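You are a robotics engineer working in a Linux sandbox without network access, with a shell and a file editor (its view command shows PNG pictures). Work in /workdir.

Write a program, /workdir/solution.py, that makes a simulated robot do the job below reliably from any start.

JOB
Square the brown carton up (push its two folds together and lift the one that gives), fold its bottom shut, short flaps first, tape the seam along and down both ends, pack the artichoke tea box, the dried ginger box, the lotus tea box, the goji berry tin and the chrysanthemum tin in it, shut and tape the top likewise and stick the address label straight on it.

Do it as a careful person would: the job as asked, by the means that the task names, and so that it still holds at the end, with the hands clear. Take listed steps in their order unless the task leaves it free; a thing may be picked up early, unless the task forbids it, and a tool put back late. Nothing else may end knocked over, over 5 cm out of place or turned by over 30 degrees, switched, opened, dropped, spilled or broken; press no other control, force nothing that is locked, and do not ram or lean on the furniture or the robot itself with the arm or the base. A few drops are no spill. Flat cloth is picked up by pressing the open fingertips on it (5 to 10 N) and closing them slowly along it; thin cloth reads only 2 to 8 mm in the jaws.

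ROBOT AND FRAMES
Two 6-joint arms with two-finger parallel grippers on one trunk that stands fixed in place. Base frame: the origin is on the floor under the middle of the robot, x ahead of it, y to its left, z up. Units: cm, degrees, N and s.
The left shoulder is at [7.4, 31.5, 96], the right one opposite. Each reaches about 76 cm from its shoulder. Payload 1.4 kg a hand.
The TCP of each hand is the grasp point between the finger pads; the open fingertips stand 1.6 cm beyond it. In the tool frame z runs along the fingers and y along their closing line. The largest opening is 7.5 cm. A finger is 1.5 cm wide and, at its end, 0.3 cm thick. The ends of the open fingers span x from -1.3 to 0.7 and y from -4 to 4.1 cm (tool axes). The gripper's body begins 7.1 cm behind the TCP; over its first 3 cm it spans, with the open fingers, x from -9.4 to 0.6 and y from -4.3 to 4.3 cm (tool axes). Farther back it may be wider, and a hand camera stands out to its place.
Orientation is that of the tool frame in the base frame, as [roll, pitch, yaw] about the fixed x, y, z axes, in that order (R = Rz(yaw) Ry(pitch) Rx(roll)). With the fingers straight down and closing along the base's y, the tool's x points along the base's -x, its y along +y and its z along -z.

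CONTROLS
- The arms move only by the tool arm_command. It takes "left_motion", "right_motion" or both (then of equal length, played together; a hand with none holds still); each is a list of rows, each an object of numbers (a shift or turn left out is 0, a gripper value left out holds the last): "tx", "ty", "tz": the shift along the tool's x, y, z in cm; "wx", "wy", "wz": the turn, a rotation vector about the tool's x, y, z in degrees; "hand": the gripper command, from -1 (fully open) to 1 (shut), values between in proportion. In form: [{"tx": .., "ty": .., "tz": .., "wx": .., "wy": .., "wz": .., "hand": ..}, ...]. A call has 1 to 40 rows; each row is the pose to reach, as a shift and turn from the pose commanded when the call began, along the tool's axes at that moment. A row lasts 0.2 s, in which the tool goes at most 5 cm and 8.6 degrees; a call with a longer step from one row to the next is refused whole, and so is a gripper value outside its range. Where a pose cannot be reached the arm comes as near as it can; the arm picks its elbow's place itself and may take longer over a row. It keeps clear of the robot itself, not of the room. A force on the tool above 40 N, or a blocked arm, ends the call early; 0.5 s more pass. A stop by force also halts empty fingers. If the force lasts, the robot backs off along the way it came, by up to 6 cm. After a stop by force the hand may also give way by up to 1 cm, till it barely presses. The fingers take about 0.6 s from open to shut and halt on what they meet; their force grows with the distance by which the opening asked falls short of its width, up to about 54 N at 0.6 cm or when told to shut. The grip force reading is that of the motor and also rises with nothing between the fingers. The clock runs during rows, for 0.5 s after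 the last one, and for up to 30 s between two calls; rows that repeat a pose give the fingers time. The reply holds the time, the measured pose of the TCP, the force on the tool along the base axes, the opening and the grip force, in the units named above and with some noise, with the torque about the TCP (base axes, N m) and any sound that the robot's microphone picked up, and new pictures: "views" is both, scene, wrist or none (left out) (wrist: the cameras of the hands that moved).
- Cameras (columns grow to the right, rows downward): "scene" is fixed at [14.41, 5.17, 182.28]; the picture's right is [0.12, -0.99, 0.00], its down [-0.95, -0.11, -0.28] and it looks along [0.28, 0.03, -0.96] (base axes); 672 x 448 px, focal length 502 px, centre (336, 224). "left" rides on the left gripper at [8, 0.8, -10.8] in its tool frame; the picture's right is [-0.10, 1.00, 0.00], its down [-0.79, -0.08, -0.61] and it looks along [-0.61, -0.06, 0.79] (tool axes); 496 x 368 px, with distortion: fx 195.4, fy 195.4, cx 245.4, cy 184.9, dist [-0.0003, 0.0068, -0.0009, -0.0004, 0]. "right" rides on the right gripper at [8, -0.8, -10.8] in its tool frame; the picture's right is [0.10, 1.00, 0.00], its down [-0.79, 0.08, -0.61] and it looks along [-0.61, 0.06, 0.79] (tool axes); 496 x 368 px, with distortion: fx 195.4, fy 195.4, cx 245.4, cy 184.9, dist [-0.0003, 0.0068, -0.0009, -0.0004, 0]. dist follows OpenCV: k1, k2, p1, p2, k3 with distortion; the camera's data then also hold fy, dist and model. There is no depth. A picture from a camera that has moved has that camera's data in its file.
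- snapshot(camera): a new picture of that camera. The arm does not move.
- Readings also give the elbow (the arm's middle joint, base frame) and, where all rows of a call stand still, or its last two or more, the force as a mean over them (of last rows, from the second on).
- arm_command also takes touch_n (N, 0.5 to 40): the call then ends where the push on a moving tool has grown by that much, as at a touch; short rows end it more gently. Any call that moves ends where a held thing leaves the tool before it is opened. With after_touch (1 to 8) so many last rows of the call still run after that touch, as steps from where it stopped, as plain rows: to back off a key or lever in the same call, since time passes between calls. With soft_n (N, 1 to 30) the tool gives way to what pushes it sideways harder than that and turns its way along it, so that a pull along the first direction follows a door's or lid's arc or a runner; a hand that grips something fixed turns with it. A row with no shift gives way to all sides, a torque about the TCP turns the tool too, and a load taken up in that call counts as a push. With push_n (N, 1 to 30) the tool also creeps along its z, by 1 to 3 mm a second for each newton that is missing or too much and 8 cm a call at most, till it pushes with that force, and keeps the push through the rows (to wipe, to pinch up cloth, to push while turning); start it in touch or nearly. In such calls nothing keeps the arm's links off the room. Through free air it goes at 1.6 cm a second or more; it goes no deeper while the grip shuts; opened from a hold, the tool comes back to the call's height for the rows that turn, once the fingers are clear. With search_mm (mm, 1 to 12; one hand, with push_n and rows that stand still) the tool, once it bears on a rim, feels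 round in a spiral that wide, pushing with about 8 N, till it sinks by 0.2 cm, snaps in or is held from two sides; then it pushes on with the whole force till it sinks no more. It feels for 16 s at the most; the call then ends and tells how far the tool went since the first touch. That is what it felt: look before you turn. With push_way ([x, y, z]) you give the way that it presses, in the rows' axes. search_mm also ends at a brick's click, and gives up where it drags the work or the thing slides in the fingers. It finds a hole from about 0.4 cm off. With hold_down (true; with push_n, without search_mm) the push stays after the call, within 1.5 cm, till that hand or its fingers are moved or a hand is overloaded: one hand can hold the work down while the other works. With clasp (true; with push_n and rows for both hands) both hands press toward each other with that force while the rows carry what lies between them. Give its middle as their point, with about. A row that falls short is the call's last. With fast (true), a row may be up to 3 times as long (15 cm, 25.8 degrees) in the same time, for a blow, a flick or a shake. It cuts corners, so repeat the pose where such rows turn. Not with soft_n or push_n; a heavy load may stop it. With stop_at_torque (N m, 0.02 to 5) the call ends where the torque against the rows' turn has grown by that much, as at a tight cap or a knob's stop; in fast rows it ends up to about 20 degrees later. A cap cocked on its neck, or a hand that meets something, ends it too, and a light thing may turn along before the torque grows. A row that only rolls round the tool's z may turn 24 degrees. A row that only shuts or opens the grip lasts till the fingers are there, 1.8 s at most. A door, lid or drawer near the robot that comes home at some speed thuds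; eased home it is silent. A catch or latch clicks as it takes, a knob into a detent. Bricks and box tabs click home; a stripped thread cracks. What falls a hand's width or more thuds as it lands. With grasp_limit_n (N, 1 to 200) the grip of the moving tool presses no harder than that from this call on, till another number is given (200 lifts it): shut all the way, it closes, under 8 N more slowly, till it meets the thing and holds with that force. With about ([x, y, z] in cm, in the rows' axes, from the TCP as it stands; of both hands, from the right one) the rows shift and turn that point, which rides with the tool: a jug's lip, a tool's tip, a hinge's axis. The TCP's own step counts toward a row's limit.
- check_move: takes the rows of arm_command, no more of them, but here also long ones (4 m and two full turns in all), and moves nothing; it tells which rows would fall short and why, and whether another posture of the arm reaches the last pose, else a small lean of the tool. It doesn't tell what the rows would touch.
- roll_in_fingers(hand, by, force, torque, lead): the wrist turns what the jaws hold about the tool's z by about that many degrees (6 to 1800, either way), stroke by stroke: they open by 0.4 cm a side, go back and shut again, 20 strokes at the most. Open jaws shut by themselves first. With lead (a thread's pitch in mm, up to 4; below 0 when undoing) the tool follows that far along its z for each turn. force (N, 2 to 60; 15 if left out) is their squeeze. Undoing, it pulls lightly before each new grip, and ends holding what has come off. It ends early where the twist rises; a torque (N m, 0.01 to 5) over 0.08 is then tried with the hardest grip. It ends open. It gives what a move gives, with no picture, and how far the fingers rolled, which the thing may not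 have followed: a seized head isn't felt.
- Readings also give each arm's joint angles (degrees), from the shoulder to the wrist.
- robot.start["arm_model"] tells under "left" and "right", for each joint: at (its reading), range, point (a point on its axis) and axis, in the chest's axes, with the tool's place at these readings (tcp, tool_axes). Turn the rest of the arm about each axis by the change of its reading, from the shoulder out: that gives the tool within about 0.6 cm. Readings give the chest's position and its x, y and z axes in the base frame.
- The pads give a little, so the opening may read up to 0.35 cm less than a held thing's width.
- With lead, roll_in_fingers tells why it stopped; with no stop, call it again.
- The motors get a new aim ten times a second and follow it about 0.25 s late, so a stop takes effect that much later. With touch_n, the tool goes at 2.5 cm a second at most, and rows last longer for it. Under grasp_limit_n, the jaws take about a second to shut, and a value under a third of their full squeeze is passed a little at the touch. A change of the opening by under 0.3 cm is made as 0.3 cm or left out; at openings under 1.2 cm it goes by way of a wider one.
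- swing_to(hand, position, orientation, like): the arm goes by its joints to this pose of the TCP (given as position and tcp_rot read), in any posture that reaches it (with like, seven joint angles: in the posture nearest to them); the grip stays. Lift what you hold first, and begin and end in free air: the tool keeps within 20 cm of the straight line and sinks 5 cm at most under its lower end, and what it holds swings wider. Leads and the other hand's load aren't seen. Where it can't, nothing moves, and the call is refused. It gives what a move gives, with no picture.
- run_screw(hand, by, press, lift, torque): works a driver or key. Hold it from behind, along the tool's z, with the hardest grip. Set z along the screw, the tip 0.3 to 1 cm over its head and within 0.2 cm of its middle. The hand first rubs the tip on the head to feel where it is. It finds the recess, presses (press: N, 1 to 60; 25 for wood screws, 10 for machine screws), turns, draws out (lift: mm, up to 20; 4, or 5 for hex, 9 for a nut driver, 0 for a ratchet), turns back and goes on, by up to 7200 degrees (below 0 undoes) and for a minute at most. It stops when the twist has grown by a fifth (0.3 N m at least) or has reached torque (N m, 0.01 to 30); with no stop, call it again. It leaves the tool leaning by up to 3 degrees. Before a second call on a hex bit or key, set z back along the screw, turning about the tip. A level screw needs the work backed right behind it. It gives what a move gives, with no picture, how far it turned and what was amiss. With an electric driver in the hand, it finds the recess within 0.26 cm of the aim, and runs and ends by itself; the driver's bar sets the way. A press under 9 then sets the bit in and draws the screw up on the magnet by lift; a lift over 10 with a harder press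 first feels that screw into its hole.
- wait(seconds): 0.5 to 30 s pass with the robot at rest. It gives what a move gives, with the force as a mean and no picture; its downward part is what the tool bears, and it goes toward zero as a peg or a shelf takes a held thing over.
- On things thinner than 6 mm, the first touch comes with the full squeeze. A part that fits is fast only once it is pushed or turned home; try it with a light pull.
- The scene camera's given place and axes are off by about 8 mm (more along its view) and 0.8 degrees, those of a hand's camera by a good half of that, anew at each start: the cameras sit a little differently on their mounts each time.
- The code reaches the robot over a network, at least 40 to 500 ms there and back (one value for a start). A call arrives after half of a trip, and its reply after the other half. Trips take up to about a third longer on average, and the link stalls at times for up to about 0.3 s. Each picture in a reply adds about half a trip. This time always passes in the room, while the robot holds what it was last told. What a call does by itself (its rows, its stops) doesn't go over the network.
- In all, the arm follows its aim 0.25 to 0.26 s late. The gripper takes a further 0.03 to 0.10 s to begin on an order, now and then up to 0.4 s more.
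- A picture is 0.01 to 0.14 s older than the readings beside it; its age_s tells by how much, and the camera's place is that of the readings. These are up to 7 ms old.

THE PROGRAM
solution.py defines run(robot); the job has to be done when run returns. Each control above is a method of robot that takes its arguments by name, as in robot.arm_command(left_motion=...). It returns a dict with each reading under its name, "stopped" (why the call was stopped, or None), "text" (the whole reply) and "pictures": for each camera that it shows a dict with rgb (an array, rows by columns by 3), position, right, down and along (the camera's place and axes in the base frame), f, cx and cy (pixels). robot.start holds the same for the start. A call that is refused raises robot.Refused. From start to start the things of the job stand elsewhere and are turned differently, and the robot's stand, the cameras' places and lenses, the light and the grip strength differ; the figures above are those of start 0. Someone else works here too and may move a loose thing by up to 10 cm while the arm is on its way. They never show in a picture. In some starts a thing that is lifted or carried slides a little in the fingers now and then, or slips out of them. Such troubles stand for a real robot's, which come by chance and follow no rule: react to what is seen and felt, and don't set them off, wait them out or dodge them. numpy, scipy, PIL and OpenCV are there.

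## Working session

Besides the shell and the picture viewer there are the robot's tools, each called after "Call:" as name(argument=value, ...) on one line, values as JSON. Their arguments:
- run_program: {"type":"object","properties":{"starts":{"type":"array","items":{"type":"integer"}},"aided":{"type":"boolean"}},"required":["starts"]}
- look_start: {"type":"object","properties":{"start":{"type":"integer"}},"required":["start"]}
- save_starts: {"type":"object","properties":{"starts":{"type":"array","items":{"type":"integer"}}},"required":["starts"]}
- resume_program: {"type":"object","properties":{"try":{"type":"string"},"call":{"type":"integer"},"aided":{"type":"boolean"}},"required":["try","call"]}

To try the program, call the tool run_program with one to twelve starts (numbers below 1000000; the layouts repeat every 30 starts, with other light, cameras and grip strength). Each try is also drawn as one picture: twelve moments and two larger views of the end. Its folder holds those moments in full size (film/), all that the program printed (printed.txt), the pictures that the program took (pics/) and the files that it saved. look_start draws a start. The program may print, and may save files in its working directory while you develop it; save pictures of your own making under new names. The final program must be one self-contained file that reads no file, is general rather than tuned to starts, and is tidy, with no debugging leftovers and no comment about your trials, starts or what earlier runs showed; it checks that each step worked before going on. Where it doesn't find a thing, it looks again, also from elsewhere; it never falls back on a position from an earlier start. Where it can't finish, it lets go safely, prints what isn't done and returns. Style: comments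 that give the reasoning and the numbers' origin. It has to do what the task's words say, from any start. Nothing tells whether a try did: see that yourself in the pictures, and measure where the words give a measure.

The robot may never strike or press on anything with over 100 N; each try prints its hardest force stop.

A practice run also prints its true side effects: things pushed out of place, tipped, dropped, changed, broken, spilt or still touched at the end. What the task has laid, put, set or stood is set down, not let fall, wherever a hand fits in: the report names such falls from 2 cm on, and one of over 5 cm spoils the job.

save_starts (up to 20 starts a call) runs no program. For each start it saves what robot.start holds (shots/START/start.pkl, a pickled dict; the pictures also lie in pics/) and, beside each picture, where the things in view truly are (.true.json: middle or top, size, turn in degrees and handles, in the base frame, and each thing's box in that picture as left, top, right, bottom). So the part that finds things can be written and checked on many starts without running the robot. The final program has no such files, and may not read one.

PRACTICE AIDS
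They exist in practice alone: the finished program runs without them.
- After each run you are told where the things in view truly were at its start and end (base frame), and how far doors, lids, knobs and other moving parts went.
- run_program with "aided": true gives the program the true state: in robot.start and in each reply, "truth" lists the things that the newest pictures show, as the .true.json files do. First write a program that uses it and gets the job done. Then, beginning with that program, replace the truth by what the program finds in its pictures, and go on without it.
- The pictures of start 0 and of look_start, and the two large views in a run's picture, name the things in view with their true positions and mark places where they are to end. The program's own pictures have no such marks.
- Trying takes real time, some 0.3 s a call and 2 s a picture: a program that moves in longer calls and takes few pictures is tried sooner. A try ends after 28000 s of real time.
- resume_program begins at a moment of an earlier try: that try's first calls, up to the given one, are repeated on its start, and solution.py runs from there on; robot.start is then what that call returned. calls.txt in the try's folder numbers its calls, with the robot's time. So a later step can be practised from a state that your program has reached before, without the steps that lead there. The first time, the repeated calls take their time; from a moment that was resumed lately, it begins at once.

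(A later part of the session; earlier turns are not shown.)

```bash
cd /workdir; wc -l src/*.py; cat mk.sh fk.sh lg.sh
```

```text
   113 src/a_geom.py
   115 src/b_arm.py
   218 src/c_move.py
   155 src/d_things.py
   373 src/e_fit.py
   187 src/e_see.py
    64 src/e_truth.py
   173 src/f_poses.py
   795 src/g_job.py
    56 src/z_dev.py
  2249 total
#!/bin/bash
# mk.sh [extra files]: development build
cd /workdir; cat src/a_geom.py src/b_arm.py src/c_move.py src/d_things.py src/e_see.py src/e_fit.py src/e_truth.py src/f_poses.py src/g_job.py "$@" src/z_dev.py > ${OUT:-solution.py}
#!/bin/bash
cd /workdir; (python3 tmp/fake.py $1 -v > tmp/f1.txt 2>&1 &  python3 tmp/fake.py $2 -v > tmp/f2.txt 2>&1; wait); cat tmp/f1.txt tmp/f2.txt | grep -E "^[0-9]+ t|Error|Trouble|line " | sed 's/fold_long_f/FL/g; s/put_in/PI/g; s/put_gun_bac/PG/g; s/push_folds/PF/g; s/ [A-Za-z]*:arms=[2-9][.0-9]*//g; s/ PI:l.\(10x10x6\|8x5x4\)=0[.0-9]*//g' | cut -c1-${3:-250}
#!/bin/bash
# lg.sh run from-regex to-regex [width]
sed -n "/$2/,/${3:-ZZZZ}/p" runs/$1/log.txt | grep -v 'moved (-\?0.[0-2] -\?0.[0-2] -\?0.[0-9])' | sed 's/ hand out of reach, approached as far as the arm can: row [0-9]*//; s/ C([^)]*)//; s/ t90//; s/ z86.6//; s/\([ (-]\)0\./\1./g; s/-\.0/0/g; s/ w\(1\.[01]\|\.27\|3.16\|2.18\)[0-9]*//g' | cut -c1-${4:-170}
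```

```bash
cd /workdir; cat src/g_job.py | head -520
```

```text
# ---------------------------------------------------------------- the job

REST = dict(left=Pose([27, 36, 102], tool(-35, 25)), right=Pose([27, -36, 102], tool(35, 25)))
LOOKOUTS = [REST, dict(left=Pose([22, 48, 104], tool(-45, 25)), right=Pose([22, -48, 104], tool(45, 25))),
            dict(left=Pose([34, 30, 104], tool(0, 15)), right=Pose([34, -24, 104], tool(0, 25)))]
SHUT = dict(left=0, right=0)
ATTEMPTS = 5


class Job:
    """Each step starts from what was last seen, so that it can be taken up again after a mishap."""

    def __init__(self, robot):
        self.world = World()
        self.arms = Arms(robot, self.world.obstacles)
        self.eyes = Eyes(robot, self.arms, self.world)
        self.homes = {}  # where each thing was picked up
        self.grips = {}  # and how, in its own axes
        self.packed = []
        self.maybe = []  # the other states that the carton may be in if a step goes wrong
        self.flaps_held = self.taped = False

    @property
    def carton(self):
        return self.world.carton

    def steps(self):
        return [('finding the things', self.survey),
                ('squaring the carton', self.square),
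                ('standing it bottom up', self.stand_bottom_up),
                ('folding the bottom shut', self.fold_shut),
                ('taping the bottom', self.tape),
                ('laying it on its side', self.lay_down),
                ('standing it upright', self.stand_upright),
                ('packing', self.pack),
                ('folding the top shut', self.fold_shut),
                ('taping the top', self.tape),
                ('sticking the label on', self.stick_label),
                ('smoothing the label', self.smooth_label)]

    def attempt(self, step):
        for tries in range(ATTEMPTS):
            try:
                if tries:
                    self.let_go(keep=['address label'])  # it would cling to the fingers
                    self.take_stock()
                step()
                self.maybe = []
                return
            except Trouble as trouble:
                note('TROUBLE', trouble); film(self)  #D
                if tries == ATTEMPTS - 1:
                    raise

    # ------------------------------------------------------------ looking

    def survey(self):
        for poses in LOOKOUTS:
            self.arms.travel(SHUT, **poses)
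            before = self.eyes.save()
            missing = self.eyes.survey()
            note('missing', missing)  #D
            if not missing:
                for name in ('carton', *LOOSE): show_look(self, name)  #D
                return
            self.eyes.restore(before)
        raise Trouble('cannot find the ' + ', '.join(missing))

    def take_stock(self):
        if self.carton:
            for poses in LOOKOUTS:
                self.arms.travel(SHUT, **poses)
                found = self.eyes.look_at_carton(others=self.maybe, scan=() if self.carton.lying or self.taped else OUT)
                show_look(self, 'carton')  #D
                if found:
                    return
            raise Trouble('cannot find the carton')

    def see(self, *cameras, **doubts):
        found = self.eyes.look_at_carton(*cameras, **doubts)
        show_look(self, 'carton')  #D
        if not found:
            raise Trouble('the carton is not as expected')

    def approach(self, opening=None, scan=(), **goals):
        """Go to poses near the carton and look at it from there."""
        place = self.carton.place
        self.arms.travel(opening, **goals)
        self.see(scan=scan)
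        far, round_ = place.gap(self.carton.place)
        if far > 3 or round_ > 12:
            raise Trouble('the carton has moved')

    def reach_for(self, name, side, opening, choose_grip, back):
        """Bring the open hand near a thing, again if that has been moved meanwhile. Gives the grip, in the thing's axes."""
        for _ in range(4):
            place, grip = self.world.places[name], choose_grip()
            self.arms.travel({side: opening}, **{side: place @ (grip + back)})
            found = self.eyes.look_at(name, 'scene', side)
            show_look(self, name)  #D
            if not found:
                self.seek(name)
            elif (place @ grip).gap(self.world.places[name] @ grip)[0] < 2 and place.gap(self.world.places[name])[1] < 12 + 180 * (name in TINS):
                return grip
        raise Trouble('the %s does not stay in place' % name)

    def seek(self, name):
        for poses in LOOKOUTS:
            self.arms.travel(**poses)
            found = self.eyes.look_at(name, *CAMERAS, within=200)
            show_look(self, name)  #D
            if found:
                return
        raise Trouble('cannot find the ' + name)

    def viewpoint(self, side, point, normal):
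        """A comfortable pose from which a hand's camera looks squarely at a point, past its fingers."""
        arms, mount = self.arms, self.eyes.mount[side]
        poses, merits = [], []
        for _ in range(500):
            way = unit(normal + 0.5 * Z + arms.dice.normal(0, 0.4, 3))
            eye = point + arms.dice.uniform(17, 28) * way
            R = tool(heading(point - eye) + arms.dice.uniform(-45, 45), arms.dice.uniform(0, 55), arms.dice.uniform(-15, 15))
            pose = Pose(eye - R @ mount.p, R)
            across, down, ahead = (pose @ mount).inv() @ point
            if abs(across) < 0.9 * ahead and -0.65 * ahead < down < 0.5 * abs(across) - 0.2 * ahead:
                poses.append(pose)
                merits.append(way @ normal - pose.gap(arms.goal[side])[0] / 150)
        eases = arms.ease(side, poses, self.world.obstacles(), hand_balls(arms.width(side)))
        note('place view ease %.1f' % eases[int(np.argmax(np.minimum(eases, 3) + merits))])  #D
        return poses[int(np.argmax(np.minimum(eases, 3) + merits))]

    # ------------------------------------------------------------ holding and letting go

    def hold(self, name, side, grip, balls):
        place, home = self.world.places[name], self.homes.get(name)
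        if not home or home.gap(place)[0] > 3:
            self.homes[name] = place
        self.grips[name] = grip
        self.world.places[name], self.world.holder[name] = grip.inv(), side
        self.eyes.doubt(name, SLIDE, anew=True)
        self.arms.held[side] = np.c_[grip.inv() @ balls[:, :3], balls[:, 3]]

    def release(self, name, place):
        side = self.world.holder.pop(name)
        self.world.places[name] = place
        self.eyes.doubt(name, on_table(1, 8 * (name not in TINS), 0.3 * (name in GOODS)), anew=True)
        self.arms.load[side], self.arms.held[side] = None, np.zeros((0, 4))

    def check_held(self, name):
        if self.arms.width(self.world.holder[name]) < GRIPPED[name] - 1:
            self.release(name, self.homes[name])
            raise Trouble('the %s has slipped out' % name)

    def put_back(self, name):
        arms, side = self.arms, self.world.holder[name]
        home = self.homes[name] @ self.world.places[name].inv()
        arms.travel(**{side: home + 8 * Z})
        arms.try_move(**{side: [home + 2.5 * Z, home]}, speed=7)
        self.release(name, self.homes[name])
        arms.try_move(**{side: home}, speed=4)
        arms.grip(side, min(GRIPPED[name] + 2.6, 7.5), grasp_limit_n=200)
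        arms.try_move(**{side: home + 9 * Z}, speed=12)

    def let_go(self, keep=()):
        """Draw both hands back from whatever they touch, and put back what they hold."""
        arms, holder = self.arms, self.world.holder
        self.flaps_held = False
        if self.carton and not self.taped:  # folded flaps spring back by two fifths, and the long ones hold the short ones down
            pinned = self.flap('near') > 36
            for wall in OUT:
                rest = 52 if wall in ('near', 'far') else 90 if pinned else 66
                self.carton.set_flaps(min(self.flap(wall), rest), wall)
        for side in SIDES:
            pose = arms.pose(side)
            if side not in holder.values() and 0.1 < arms.width(side) < 1:
                arms.try_move(**{side: pose}, opening={side: 2}, rest=2)
            if pose.gap(REST[side])[0] > 5:
                pose = pose @ Pose(-3.5 * Z * (side not in holder.values()))
                arms.try_move(**{side: [pose + 0.5 * Z, pose + 6 * Z]}, speed=8)
        for name in sorted(set(holder) - set(keep)):
            self.check_held(name)
            self.put_back(name)
        arms.travel(SHUT, **REST)

    # ------------------------------------------------------------ where to work

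    def ease(self, hands, shapes=(), hold=(), without=()):
        """How comfortable each of some plans is, in cm: the least gap between the room and the hands'
        poses, the carton's shapes or (on the table) the points in hold. hands: (side, balls, poses of each plan)."""
        blocks = self.world.room(without)
        eases = [self.arms.ease(side, [p for plan in plans for p in plan], blocks, balls).reshape(len(plans), -1).min(1)
                 for side, balls, plans in hands]
        if len(shapes):
            eases += [block.gap(np.array(shapes)) for block in blocks]
        if len(hold):
            eases.append(self.world.from_edge(np.array(hold)).min(1))
        return np.min(eases, axis=0)

    def best_place(self, ease, guess, spread=(3, 3, 5), pull=0.03):
        """A random search, ever finer, for a place that is comfortable (3 cm is plenty) and near the guess."""
        guess = best = vec(*guess.p[:2], yaw_of(guess))
        for scale, count in ((2, 100), (1, 40), (0.6, 30), (0.35, 30), (0.2, 20)):
            tries = np.vstack([best, best + self.arms.dice.normal(0, scale, (count, 3)) * spread])
            eases = np.minimum(ease([spot(*t) for t in tries]), 3)
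            pick = np.argmax(eases - pull * np.linalg.norm((tries - guess) * [1, 1, 0.4], axis=1))
            best = tries[pick]
        note('place', f1(best), 'ease %.1f' % eases[pick])  #D
        return spot(*best), eases[pick]

    def ease_at(self, places, hands, shape, hold=(), without=()):
        """The same for work whose poses, shape and footing are given in the axes of its place."""
        return self.ease([(side, balls, [[place @ p for p in poses] for place in places]) for side, balls, poses in hands],
                         [np.c_[place @ shape[:, :3], shape[:, 3]] for place in places],
                         [place @ np.array(hold) for place in places] if len(hold) else (), without)

    # ------------------------------------------------------------ squaring

    def ease_to_square(self, floors):
        return np.max([self.ease_to_push(floors, pitch) for pitch in (12, 26)], axis=0)

    def ease_to_push(self, floors, pitch):
        right = [at_right_fold(RIGHT_FOLD - Y * (shear == FLAT), shear, pitch=pitch) for shear in (FLAT, 20, 45, 90)]
        hands = [('left', hand_balls(0), [at_left_fold(LEFT_FOLD + Y)]), ('right', hand_balls(SPACER), right)]
        shape = Carton(Pose(-WIDE / 2 * Y)).points()
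        return self.ease_at(floors, hands, shape, [LEFT_FOLD - 2 * X, RIGHT_FOLD - 2 * X])

    def ease_to_overbend(self, floors):
        edge = Pose((HIGH / 2 + FLAP) * X)
        hands = [('left', hand_balls(0), [at_left_fold(LEFT_FOLD + Y)]),
                 ('right', hand_balls(SPACER), [at_right_fold(RIGHT_FOLD, shear) for shear in (90, 135)]),
                 ('right', hand_balls(5), [edge @ lifting(0, 0, along, 30, HIGH + FLAP) for along in (4.3, 10.5)])]
        shape = np.vstack([Carton(Pose(-WIDE / 2 * cos(shear) * Y), shear=shear).points() for shear in (90, 135)])
        return self.ease_at(floors, hands, shape, [LEFT_FOLD - 4 * X, -LEFT_FOLD - 4 * X])

    def square(self):
        for force in (17, 22, 27):
            if self.carton.shear < 8:
                self.drag_into_place()
            if abs(self.carton.shear - 90) > 12:
                self.push_folds(force)
            if abs(self.carton.shear - 90) < 12:
                return
        raise Trouble('the carton does not stay square')

    def drag_into_place(self):
        """The hands need room beside both folds."""
        arms = self.arms
        goal, best = self.best_place(self.ease_to_square, self.carton.floor.toward(spot(41, -1, 0), 0.5))
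        for _ in range(4):
            floor = self.carton.floor
            if self.ease_to_square([floor])[0] > min(0.6 * best, best - 0.3, 1.5):
                return
            self.approach(SHUT, **{s: dragging(floor, s, 7) for s in SIDES})
            floor = self.carton.floor
            way = self.drag_way(floor, goal)
            arms.try_move(**{s: [dragging(floor, s, 2), dragging(floor, s, -0.6)] for s in SIDES}, speed=10)
            pressed = {s: [dragging(floor, s).pushing(-4.5 * Z)] for s in SIDES}
            for place in way:
                for s in SIDES:
                    pose = dragging(place, s)
                    slide = pose.p - pressed[s][-1].p
                    pressed[s].append(pose.pushing(2.4 * slide / max(norm(slide), 0.3) - 4.5 * Z))
            arms.try_move(**pressed, speed=8, spin=15)
            arms.move(**{s: [Pose(arms.pose(s).p, arms.goal[s].R) + up * Z for up in (0, 7)] for s in SIDES})
            self.carton.place = goal @ Pose(-WIDE / 2 * Y)
            self.see()

    def drag_way(self, start, goal):
        """Straight, or round a corner if the flat carton would brush something."""
        shape, ways = Carton(Pose(-WIDE / 2 * Y)).points(), []
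        for along_x, along_y, turned in ((0.5, 0.5, 0.5), (1, 0, 0), (1, 0, 1), (0, 1, 0), (0, 1, 1), (0, 0, 1)):
            via = Pose(start.p + (goal.p - start.p) * [along_x, along_y, 0], start.toward(goal, turned).R)
            ways.append([start.toward(via, 0.5), via, via.toward(goal, 0.5), goal])
        eases = [min(self.ease_at(way, [], shape).min(), 1.5) for way in ways]
        return ways[int(np.argmax(eases))]

    def push_folds(self, force):
        """Push the folds together and lift the right one; then bend the walls past square, as they spring back."""
        arms, floor, start = self.arms, self.carton.floor, self.carton.shear if self.carton.shear > 8 else FLAT
        pitch = max((12, 19, 26), key=lambda pitch: min(self.ease_to_push([floor], pitch)[0], 2))
        note('pitch', pitch, '%.1f' % self.ease_to_push([floor], pitch)[0])  #D

        def both(left, right, shear, push, down=0):
            return dict(left=floor @ at_left_fold(left, push, 2), right=floor @ at_right_fold(right, shear, push, down, pitch))

        def beside(left, right, *ups):
            return dict(left=[floor @ at_left_fold(left + Y + up * Z) for up in ups],
                        right=[floor @ at_right_fold(right - Y + up * Z, start, pitch=pitch) for up in ups])

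        def tips_at():
            return [floor.inv() @ arms.tip(side) for side in SIDES]

        def back_off():
            arms.move(**beside(left, right, 0.5, 7), speed=10)
            self.see(others=self.maybe)

        left, right = LEFT_FOLD, RIGHT_FOLD
        self.approach(dict(left=0, right=SPACER), **{s: poses[0] for s, poses in beside(left, right, 6).items()})
        floor = self.carton.floor
        self.maybe = [Carton(floor @ Pose(-WIDE / 2 * cos(shear) * Y), shear=shear) for shear in (FLAT, 15, 30, 50, 70, 90)]
        if start == FLAT:  # the folds are 3 mm thin, so the fingertips take their height from the table
            arms.try_move(**beside(left, right, 2, -0.9), speed=4)
            left, right = (vec(*fold[:2], tip[2]) for fold, tip in zip((left, right), tips_at()))
            show(self, 'landed', f1(left), f1(right))  #D
            if left[2] > LEFT_FOLD[2] + 0.7 or right[2] > RIGHT_FOLD[2] + 0.8 + 0.7 * sin(pitch):
                return back_off()
            arms.try_move(**both(left, right, FLAT, 3, 2), speed=5)
            arms.try_move(**both(left, right, FLAT, 6), speed=5)
            left, right = tips_at()
            show(self, 'touch', f1(left), f1(right))  #D
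            for shear, push in ((10, 10), (11, force), (20, 0.7 * force), (35, 8)):
                arms.try_move(**both(left, right, shear, push, push * sin(shear) / 2.5), speed=6, rest=2 if shear < 20 else 0)
                nearer = norm(left - right) - norm(np.subtract(*tips_at()))
                show(self, 'th%d' % shear, 'span %.2f' % nearer)  #D
                if nearer > 3:  # a finger has slipped over its fold
                    break
            if not 0.9 < nearer < 3:  # the folds come 1.7 cm nearer if it has opened this far
                arms.try_move(**both(left, right, FLAT, 2), speed=8)
                return back_off()
        else:
            arms.try_move(**beside(left, right, 2, 0), speed=4)
            arms.try_move(**both(left, right, start, 3), speed=4)
        rising = [both(left, right, *stage) for stage in ((35, 8, 1.8), (55, 5.6, 3.6), (75, 4.8, 4.2), (90, 4.5, 4.6)) if stage[0] >= min(start, 90)]
        arms.try_move(**{s: [poses[s] for poses in rising] for s in SIDES}, speed=8)
        self.overbend(floor, left, right)

    def overbend(self, floor, left, right):
        """With a fingertip at each fold of the squared carton; left and right are where they met the flat one."""
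        arms = self.arms
        floor, _ = self.best_place(self.ease_to_overbend, floor)
        arms.try_move(left=floor @ at_left_fold(left, 5.5, 1), right=floor @ at_right_fold(right, 90, 3.5, 4.6), speed=6, spin=10)
        show(self, 'shift')  #D

        def leaning(shear, onward, inward):
            return floor @ at_right_fold(right, shear, onward * sin(shear) + inward * cos(shear), inward * sin(shear) - onward * cos(shear))

        # From here the right hand's own weight on the wall keeps the carton from sliding.
        arms.try_move(left=floor @ at_left_fold(left, 2, 1), right=leaning(100, 2.5, 7), speed=6)
        arms.move(left=[floor @ at_left_fold(left + [0, 1, 1]), floor @ at_left_fold(left + [0, 4, 9])], speed=12)
        self.world.carton = Carton(floor @ Pose(-WIDE / 2 * cos(100) * Y), shear=100)
        arms.travel(left=REST['left'])
        arms.try_move(right=[leaning(shear, 2.5, inward) for shear, inward in ((112, 5), (125, 4), (135, 3.5))], speed=8)
        show(self, 'over')  #D
        arms.wait(8)  # the creases give a little more with time
        arms.move(right=[floor @ at_right_fold(right, shear, 0, down) for shear, down in ((125, 3), (112, 2), (100, 1.5), (90, 1))]
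                  + [floor @ at_right_fold(right + [0, -4, 4], 90)], speed=8)
        self.world.carton = Carton(floor, shear=90)
        self.see(others=self.maybe)

    # ------------------------------------------------------------ turning the carton

    def ease_to_work(self, places, upright):
        """For all that is done to the standing carton."""
        carton = Carton(Pose(), lying=False, shear=90)
        carton.flaps['lower', 'near'] = 90 * upright
        rim, shut, gun = carton.rim, hand_balls(0), np.vstack([hand_balls(2.2), np.c_[GUN_GRIP.inv() @ GUN_BALLS[:, :3], GUN_BALLS[:, 3]]])
        edge = rim.inv() @ Pose(-(WIDE / 2 + CARD) * X)
        stood = [edge @ lifting(90, 87, along, reach=rim.p[2]) + 1.5 * X for along in (4.5, 9.5)]
        hands = [('left', shut, [folding_short('left', 0, off=2), holding_short(9.5), holding_near(), rolling('left', 40), rolling('right', 0, 4)]),
                 ('right', shut, [folding_short('right', 0, off=2), rolling('near', 0, 4), rolling('near', 60), rolling('far', 0, 4), rolling('far', 60),
                                  pressing('near'), pressing('far'), bracing(3)] + stood),
                 ('left', gun, [gun_over(y, z, lean) @ GUN_GRIP for y, z, lean, _, _ in (*TAPE_RIGHT[:2], TAPE_TOP[-1], TAPE_LEFT[-1])])]
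        if upright:
            hands.append(('left', shut, [packing(slot, up) for slot in SLOTS['box'] + SLOTS['tin'] for up in (0, 5, OVER_FLAPS)]))
        else:
            hands += [(s, shut, [rim.inv() @ laying_down(Pose(), Pose())[0] @ clasping(s, off=2)]) for s in SIDES]
        with_gun = self.ease_at(places, [(s, b, [rim @ p for p in poses]) for s, b, poses in hands[2:3]], carton.points(), without=['tape gun'])
        corners = [(-8.5, -4, 0), (0, -12, 0), (8.5, -12, 0)]  # the nearest corner may stand over the table's edge
        return np.minimum(with_gun, self.ease_at(places, [(s, b, [rim @ p for p in poses]) for s, b, poses in hands[:2] + hands[3:]],
                                                 carton.points(), corners))

    def stand_bottom_up(self):
        self.stand_up(False)

    def stand_upright(self):
        self.stand_up(True)

    def stand_up(self, upright):
        """Lift the lying carton by its upper flap till it hangs, and set it down on its far end."""
        if not self.carton.lying:
            return
        if abs(self.carton.shear - 90) > 12:
            self.square()
        arms = self.arms
        place, _ = self.best_place(lambda places: self.ease_to_work(places, upright), spot(42, 1, -45), (2, 2, 3))
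        beyond = HIGH / 2 + (CARD / 2 if upright else FLAP)
        reach = beyond + HIGH / 2
        self.approach(dict(right=5), left=REST['left'], right=self.carton.place @ Pose(beyond * X) @ lifting(0, 0, 10.5, 30, reach) + 2 * Z)
        self.maybe = [self.carton.copy(), self.carton.copy(place=place @ Pose(-(WIDE / 2 + beyond) * X)), self.carton.copy(place=place, lying=False)]
        start, end = self.carton.place @ Pose(beyond * X), place @ Pose(-(WIDE / 2 + CARD - 1.2) * X)
        arms.move(right=start @ lifting(0, 0, 4.3, 30, reach), speed=8)
        arms.move(right=start @ lifting(0, 15, 4.3, 30, reach), opening=dict(right=2), speed=8)
        arms.move(right=start @ lifting(0, 30, reach=reach), opening=dict(right=0), rest=3)
        show(self, 'pinch')  #D
        if not 0.1 < arms.width('right') < 0.8:
            raise Trouble('the flap is not between the fingers')
        over = math.degrees(math.atan2(reach, WIDE + 1.5 * CARD))  # at this tilt the hand is right over the edge
        arms.try_move(right=[start.toward(end @ Pose(-2 * X), share) @ lifting(over * share, 30 + 57 * share, reach=reach) for share in (0.33, 0.66, 1)]
                  + [end @ lifting(over + 9, 87, reach=reach) + 3 * Z], speed=10, rest=3)
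        show(self, 'hang')  #D
        arms.try_move(right=[(end @ lifting(tilt, 87, reach=reach)).pushing(-1.5 * Z) for tilt in np.linspace(over + 15, 90, 4)], speed=8)
        show(self, 'down')  #D
        arms.try_move(right=end @ lifting(90, 87, reach=reach), opening=dict(right=2.5), rest=3)
        arms.move(right=end @ lifting(90, 87, 9.5, reach=reach), speed=10)
        self.carton.place, self.carton.lying = place, False
        self.see(others=self.maybe)
        if self.carton.lying:
            raise Trouble('the carton has not stood up')

    def ease_to_lay(self, start, ends):
        edge, reach = Pose((HIGH + CARD) / 2 * X), HIGH + CARD / 2
        ways = [laying_down(start, end) for end in ends]
        hands = [(s, hand_balls(0), [[point @ clasping(s) for point in way] + [way[-1] @ clasping(s, off=2)] for way in ways]) for s in SIDES]
        lying = self.carton.copy(place=Pose())
        lying.turn_over()
        lift = [('right', hand_balls(5), [edge @ lifting(0, 0, along, 30, reach) for along in (4.3, 10.5)])]
        feet = [(-HIGH / 2 - FLAP, y, 0) for y in (-8, 8)]
        return np.minimum(self.ease(hands), self.ease_at(ends, lift, lying.points(), feet))

    def lay_down(self):
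        """Clasp the ends, lift, tip it away and let it down. The hands cannot turn all the way
        with it, so for the last third it stands on its edge and turns between them."""
        if self.carton.lying:
            return
        arms, start = self.arms, self.carton.place
        end, _ = self.best_place(lambda ends: self.ease_to_lay(start, ends), spot(start.p[0] + 6, start.p[1] - 5, -18))
        self.approach(SHUT, **{s: laying_down(start, end)[0] @ clasping(s, off=2.5) for s in SIDES})
        way, lying = laying_down(self.carton.place, end), self.carton.copy(place=end)
        lying.turn_over()
        self.maybe = [self.carton.copy(), self.carton.copy(place=end @ Pose(-15 * X)), lying.copy()]
        arms.try_move(**{s: [way[0] @ clasping(s, off=0.5), way[0] @ clasping(s, 2), way[0] @ clasping(s, 10.5)] for s in SIDES}, speed=4, rest=2)
        show(self, 'clasp')  #D
        for k in range(1, len(way)):  #D
            arms.try_move(**{s: way[k] @ clasping(s, 10.5) for s in SIDES}, speed=7, spin=25); film(self); show(self, 'lay%d' % k)  #D
        if 0:  #D
            arms.try_move(**{s: [point @ clasping(s, 10.5) for point in way[1:]] for s in SIDES}, speed=7, spin=25)
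        arms.move(**{s: [way[-1] @ clasping(s), way[-1] @ clasping(s, off=2.5)] for s in SIDES}, speed=5)
        self.world.carton = lying
        arms.move(**{s: [way[-1] @ clasping(s, off=3) + up * Z for up in (0, 5)] for s in SIDES}, speed=10)
        self.see(others=self.maybe)
        if not self.carton.lying:
            raise Trouble('the carton has not tipped over')

    # ------------------------------------------------------------ folding

    def flap(self, wall):
        return self.carton.flaps['upper', wall]

    def fold_shut(self):
        """Ends with the right hand holding both long flaps down."""
        self.taped = False
        if min(self.flap('left'), self.flap('right')) < 50 and max(self.flap('near'), self.flap('far')) < 18:
            self.fold_short_flaps()
        self.fold_long_flaps()

    def pinch(self, side, wall):
        """From over a flap's edge."""
        self.arms.move(**{side: [self.carton.rim @ rolling(wall, self.flap(wall), back) for back in (4, 0)]}, speed=7)
        if not 0.1 < self.arms.grip(side, 0) < 0.8:
            raise Trouble('the %s flap is not between the fingers' % wall)
        show(self, 'pinched')  #D

    def roll(self, side, wall, angle, force=0):
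        """Turn a pinched flap in. At the end the hand takes up so much of its spring."""
        poses = [rolling(wall, a, force=-3 * Z) for a in np.linspace(self.flap(wall), angle, 5)[1:]]
        if force:
            poses[-1] = rolling(wall, angle, force=-force * flap_normal(wall, angle))
        self.arms.try_move(**{side: [self.carton.rim @ pose for pose in poses]}, speed=6, spin=24)
        self.carton.set_flaps(angle, wall)
        show(self, 'rolled ' + wall)  #D

    def lag(self, side, normal):
        """How far a fingertip has stayed behind, along a direction in the carton's axes."""
        return (self.arms.tip(side) - self.arms.goal[side] @ TIP) @ self.carton.rim.R @ normal

    def fold_short_flaps(self):
        """Crease each in the fingers: pushed, a new crease shoves the light carton away. Then push both
        at once, so that the pushes cancel, and well past flat: they spring back by two fifths."""
        arms = self.arms
        for wall in ('right', 'left'):
            if self.flap(wall) < 11:
                self.approach(dict(left=4, right=0), left=self.carton.rim @ rolling(wall, self.flap(wall), 5), right=REST['right'])
                self.pinch('left', wall)
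                self.roll('left', wall, 40)
                arms.move(left=[self.carton.rim @ rolling(wall, angle) for angle in (31, 22)], speed=8, spin=30)
                arms.grip('left', 2.5)
                arms.move(left=self.carton.rim @ rolling(wall, 22, 4.5), speed=10)
                self.carton.set_flaps(18, wall)
        before = min(self.flap('left'), self.flap('right'))
        self.approach(SHUT, **{s: self.carton.rim @ folding_short(s, before, off=3.5) for s in SIDES})
        rim, force = self.carton.rim, dict.fromkeys(SIDES, 4.0)
        arms.move(**{s: [rim @ folding_short(s, before, off=off) for off in (1.2, -0.2)] for s in SIDES}, speed=5)
        for angle in (max(45, before + 15), 85, 126):
            for _ in range(3):
                arms.try_move(**{s: [rim @ folding_short(s, a, force[s]) for a in ((before + angle) / 2, angle)] for s in SIDES}, speed=7)
                lags, before = {s: self.lag(s, flap_normal(s, angle)) for s in SIDES}, angle
                force = {s: float(np.clip(force[s] + 1.3 * lags[s], 2, 10)) for s in SIDES}  # the arms give 1 cm to 1.3 N
                show(self, 'short%d' % angle, f1(force.values()))  #D
                if max(lags.values()) < 0.7:
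                    break
        arms.move(**{s: [rim @ folding_short(s, 100, force[s] / 2), rim @ folding_short(s, 70), rim @ folding_short(s, 60, off=2),
                         rim @ folding_short(s, 60, off=2) + 6 * Z] for s in SIDES}, speed=10)
        self.carton.set_flaps(66, 'left', 'right')

    def fold_long_flaps(self):
        """A long flap jams on short flaps that stand up, so the left hand holds those down
        until the near flap lies on them, and then the near flap until the far one is down too."""
        arms, force = self.arms, 6.5
        if self.flap('near') < 36:
            self.approach(dict(left=7.5, right=4), SIDES, left=self.carton.rim @ holding_short(10), right=self.carton.rim @ rolling('near', self.flap('near'), 5))
            if min(self.flap('left'), self.flap('right')) < 45:
                raise Trouble('a short flap has not folded')
            rim = self.carton.rim
            arms.try_move(left=[rim @ holding_short(4), rim @ holding_short(0, 2.5)], speed=7)
            self.pinch('right', 'near')
            self.roll('right', 'near', 40)
            film(self)  #D
```

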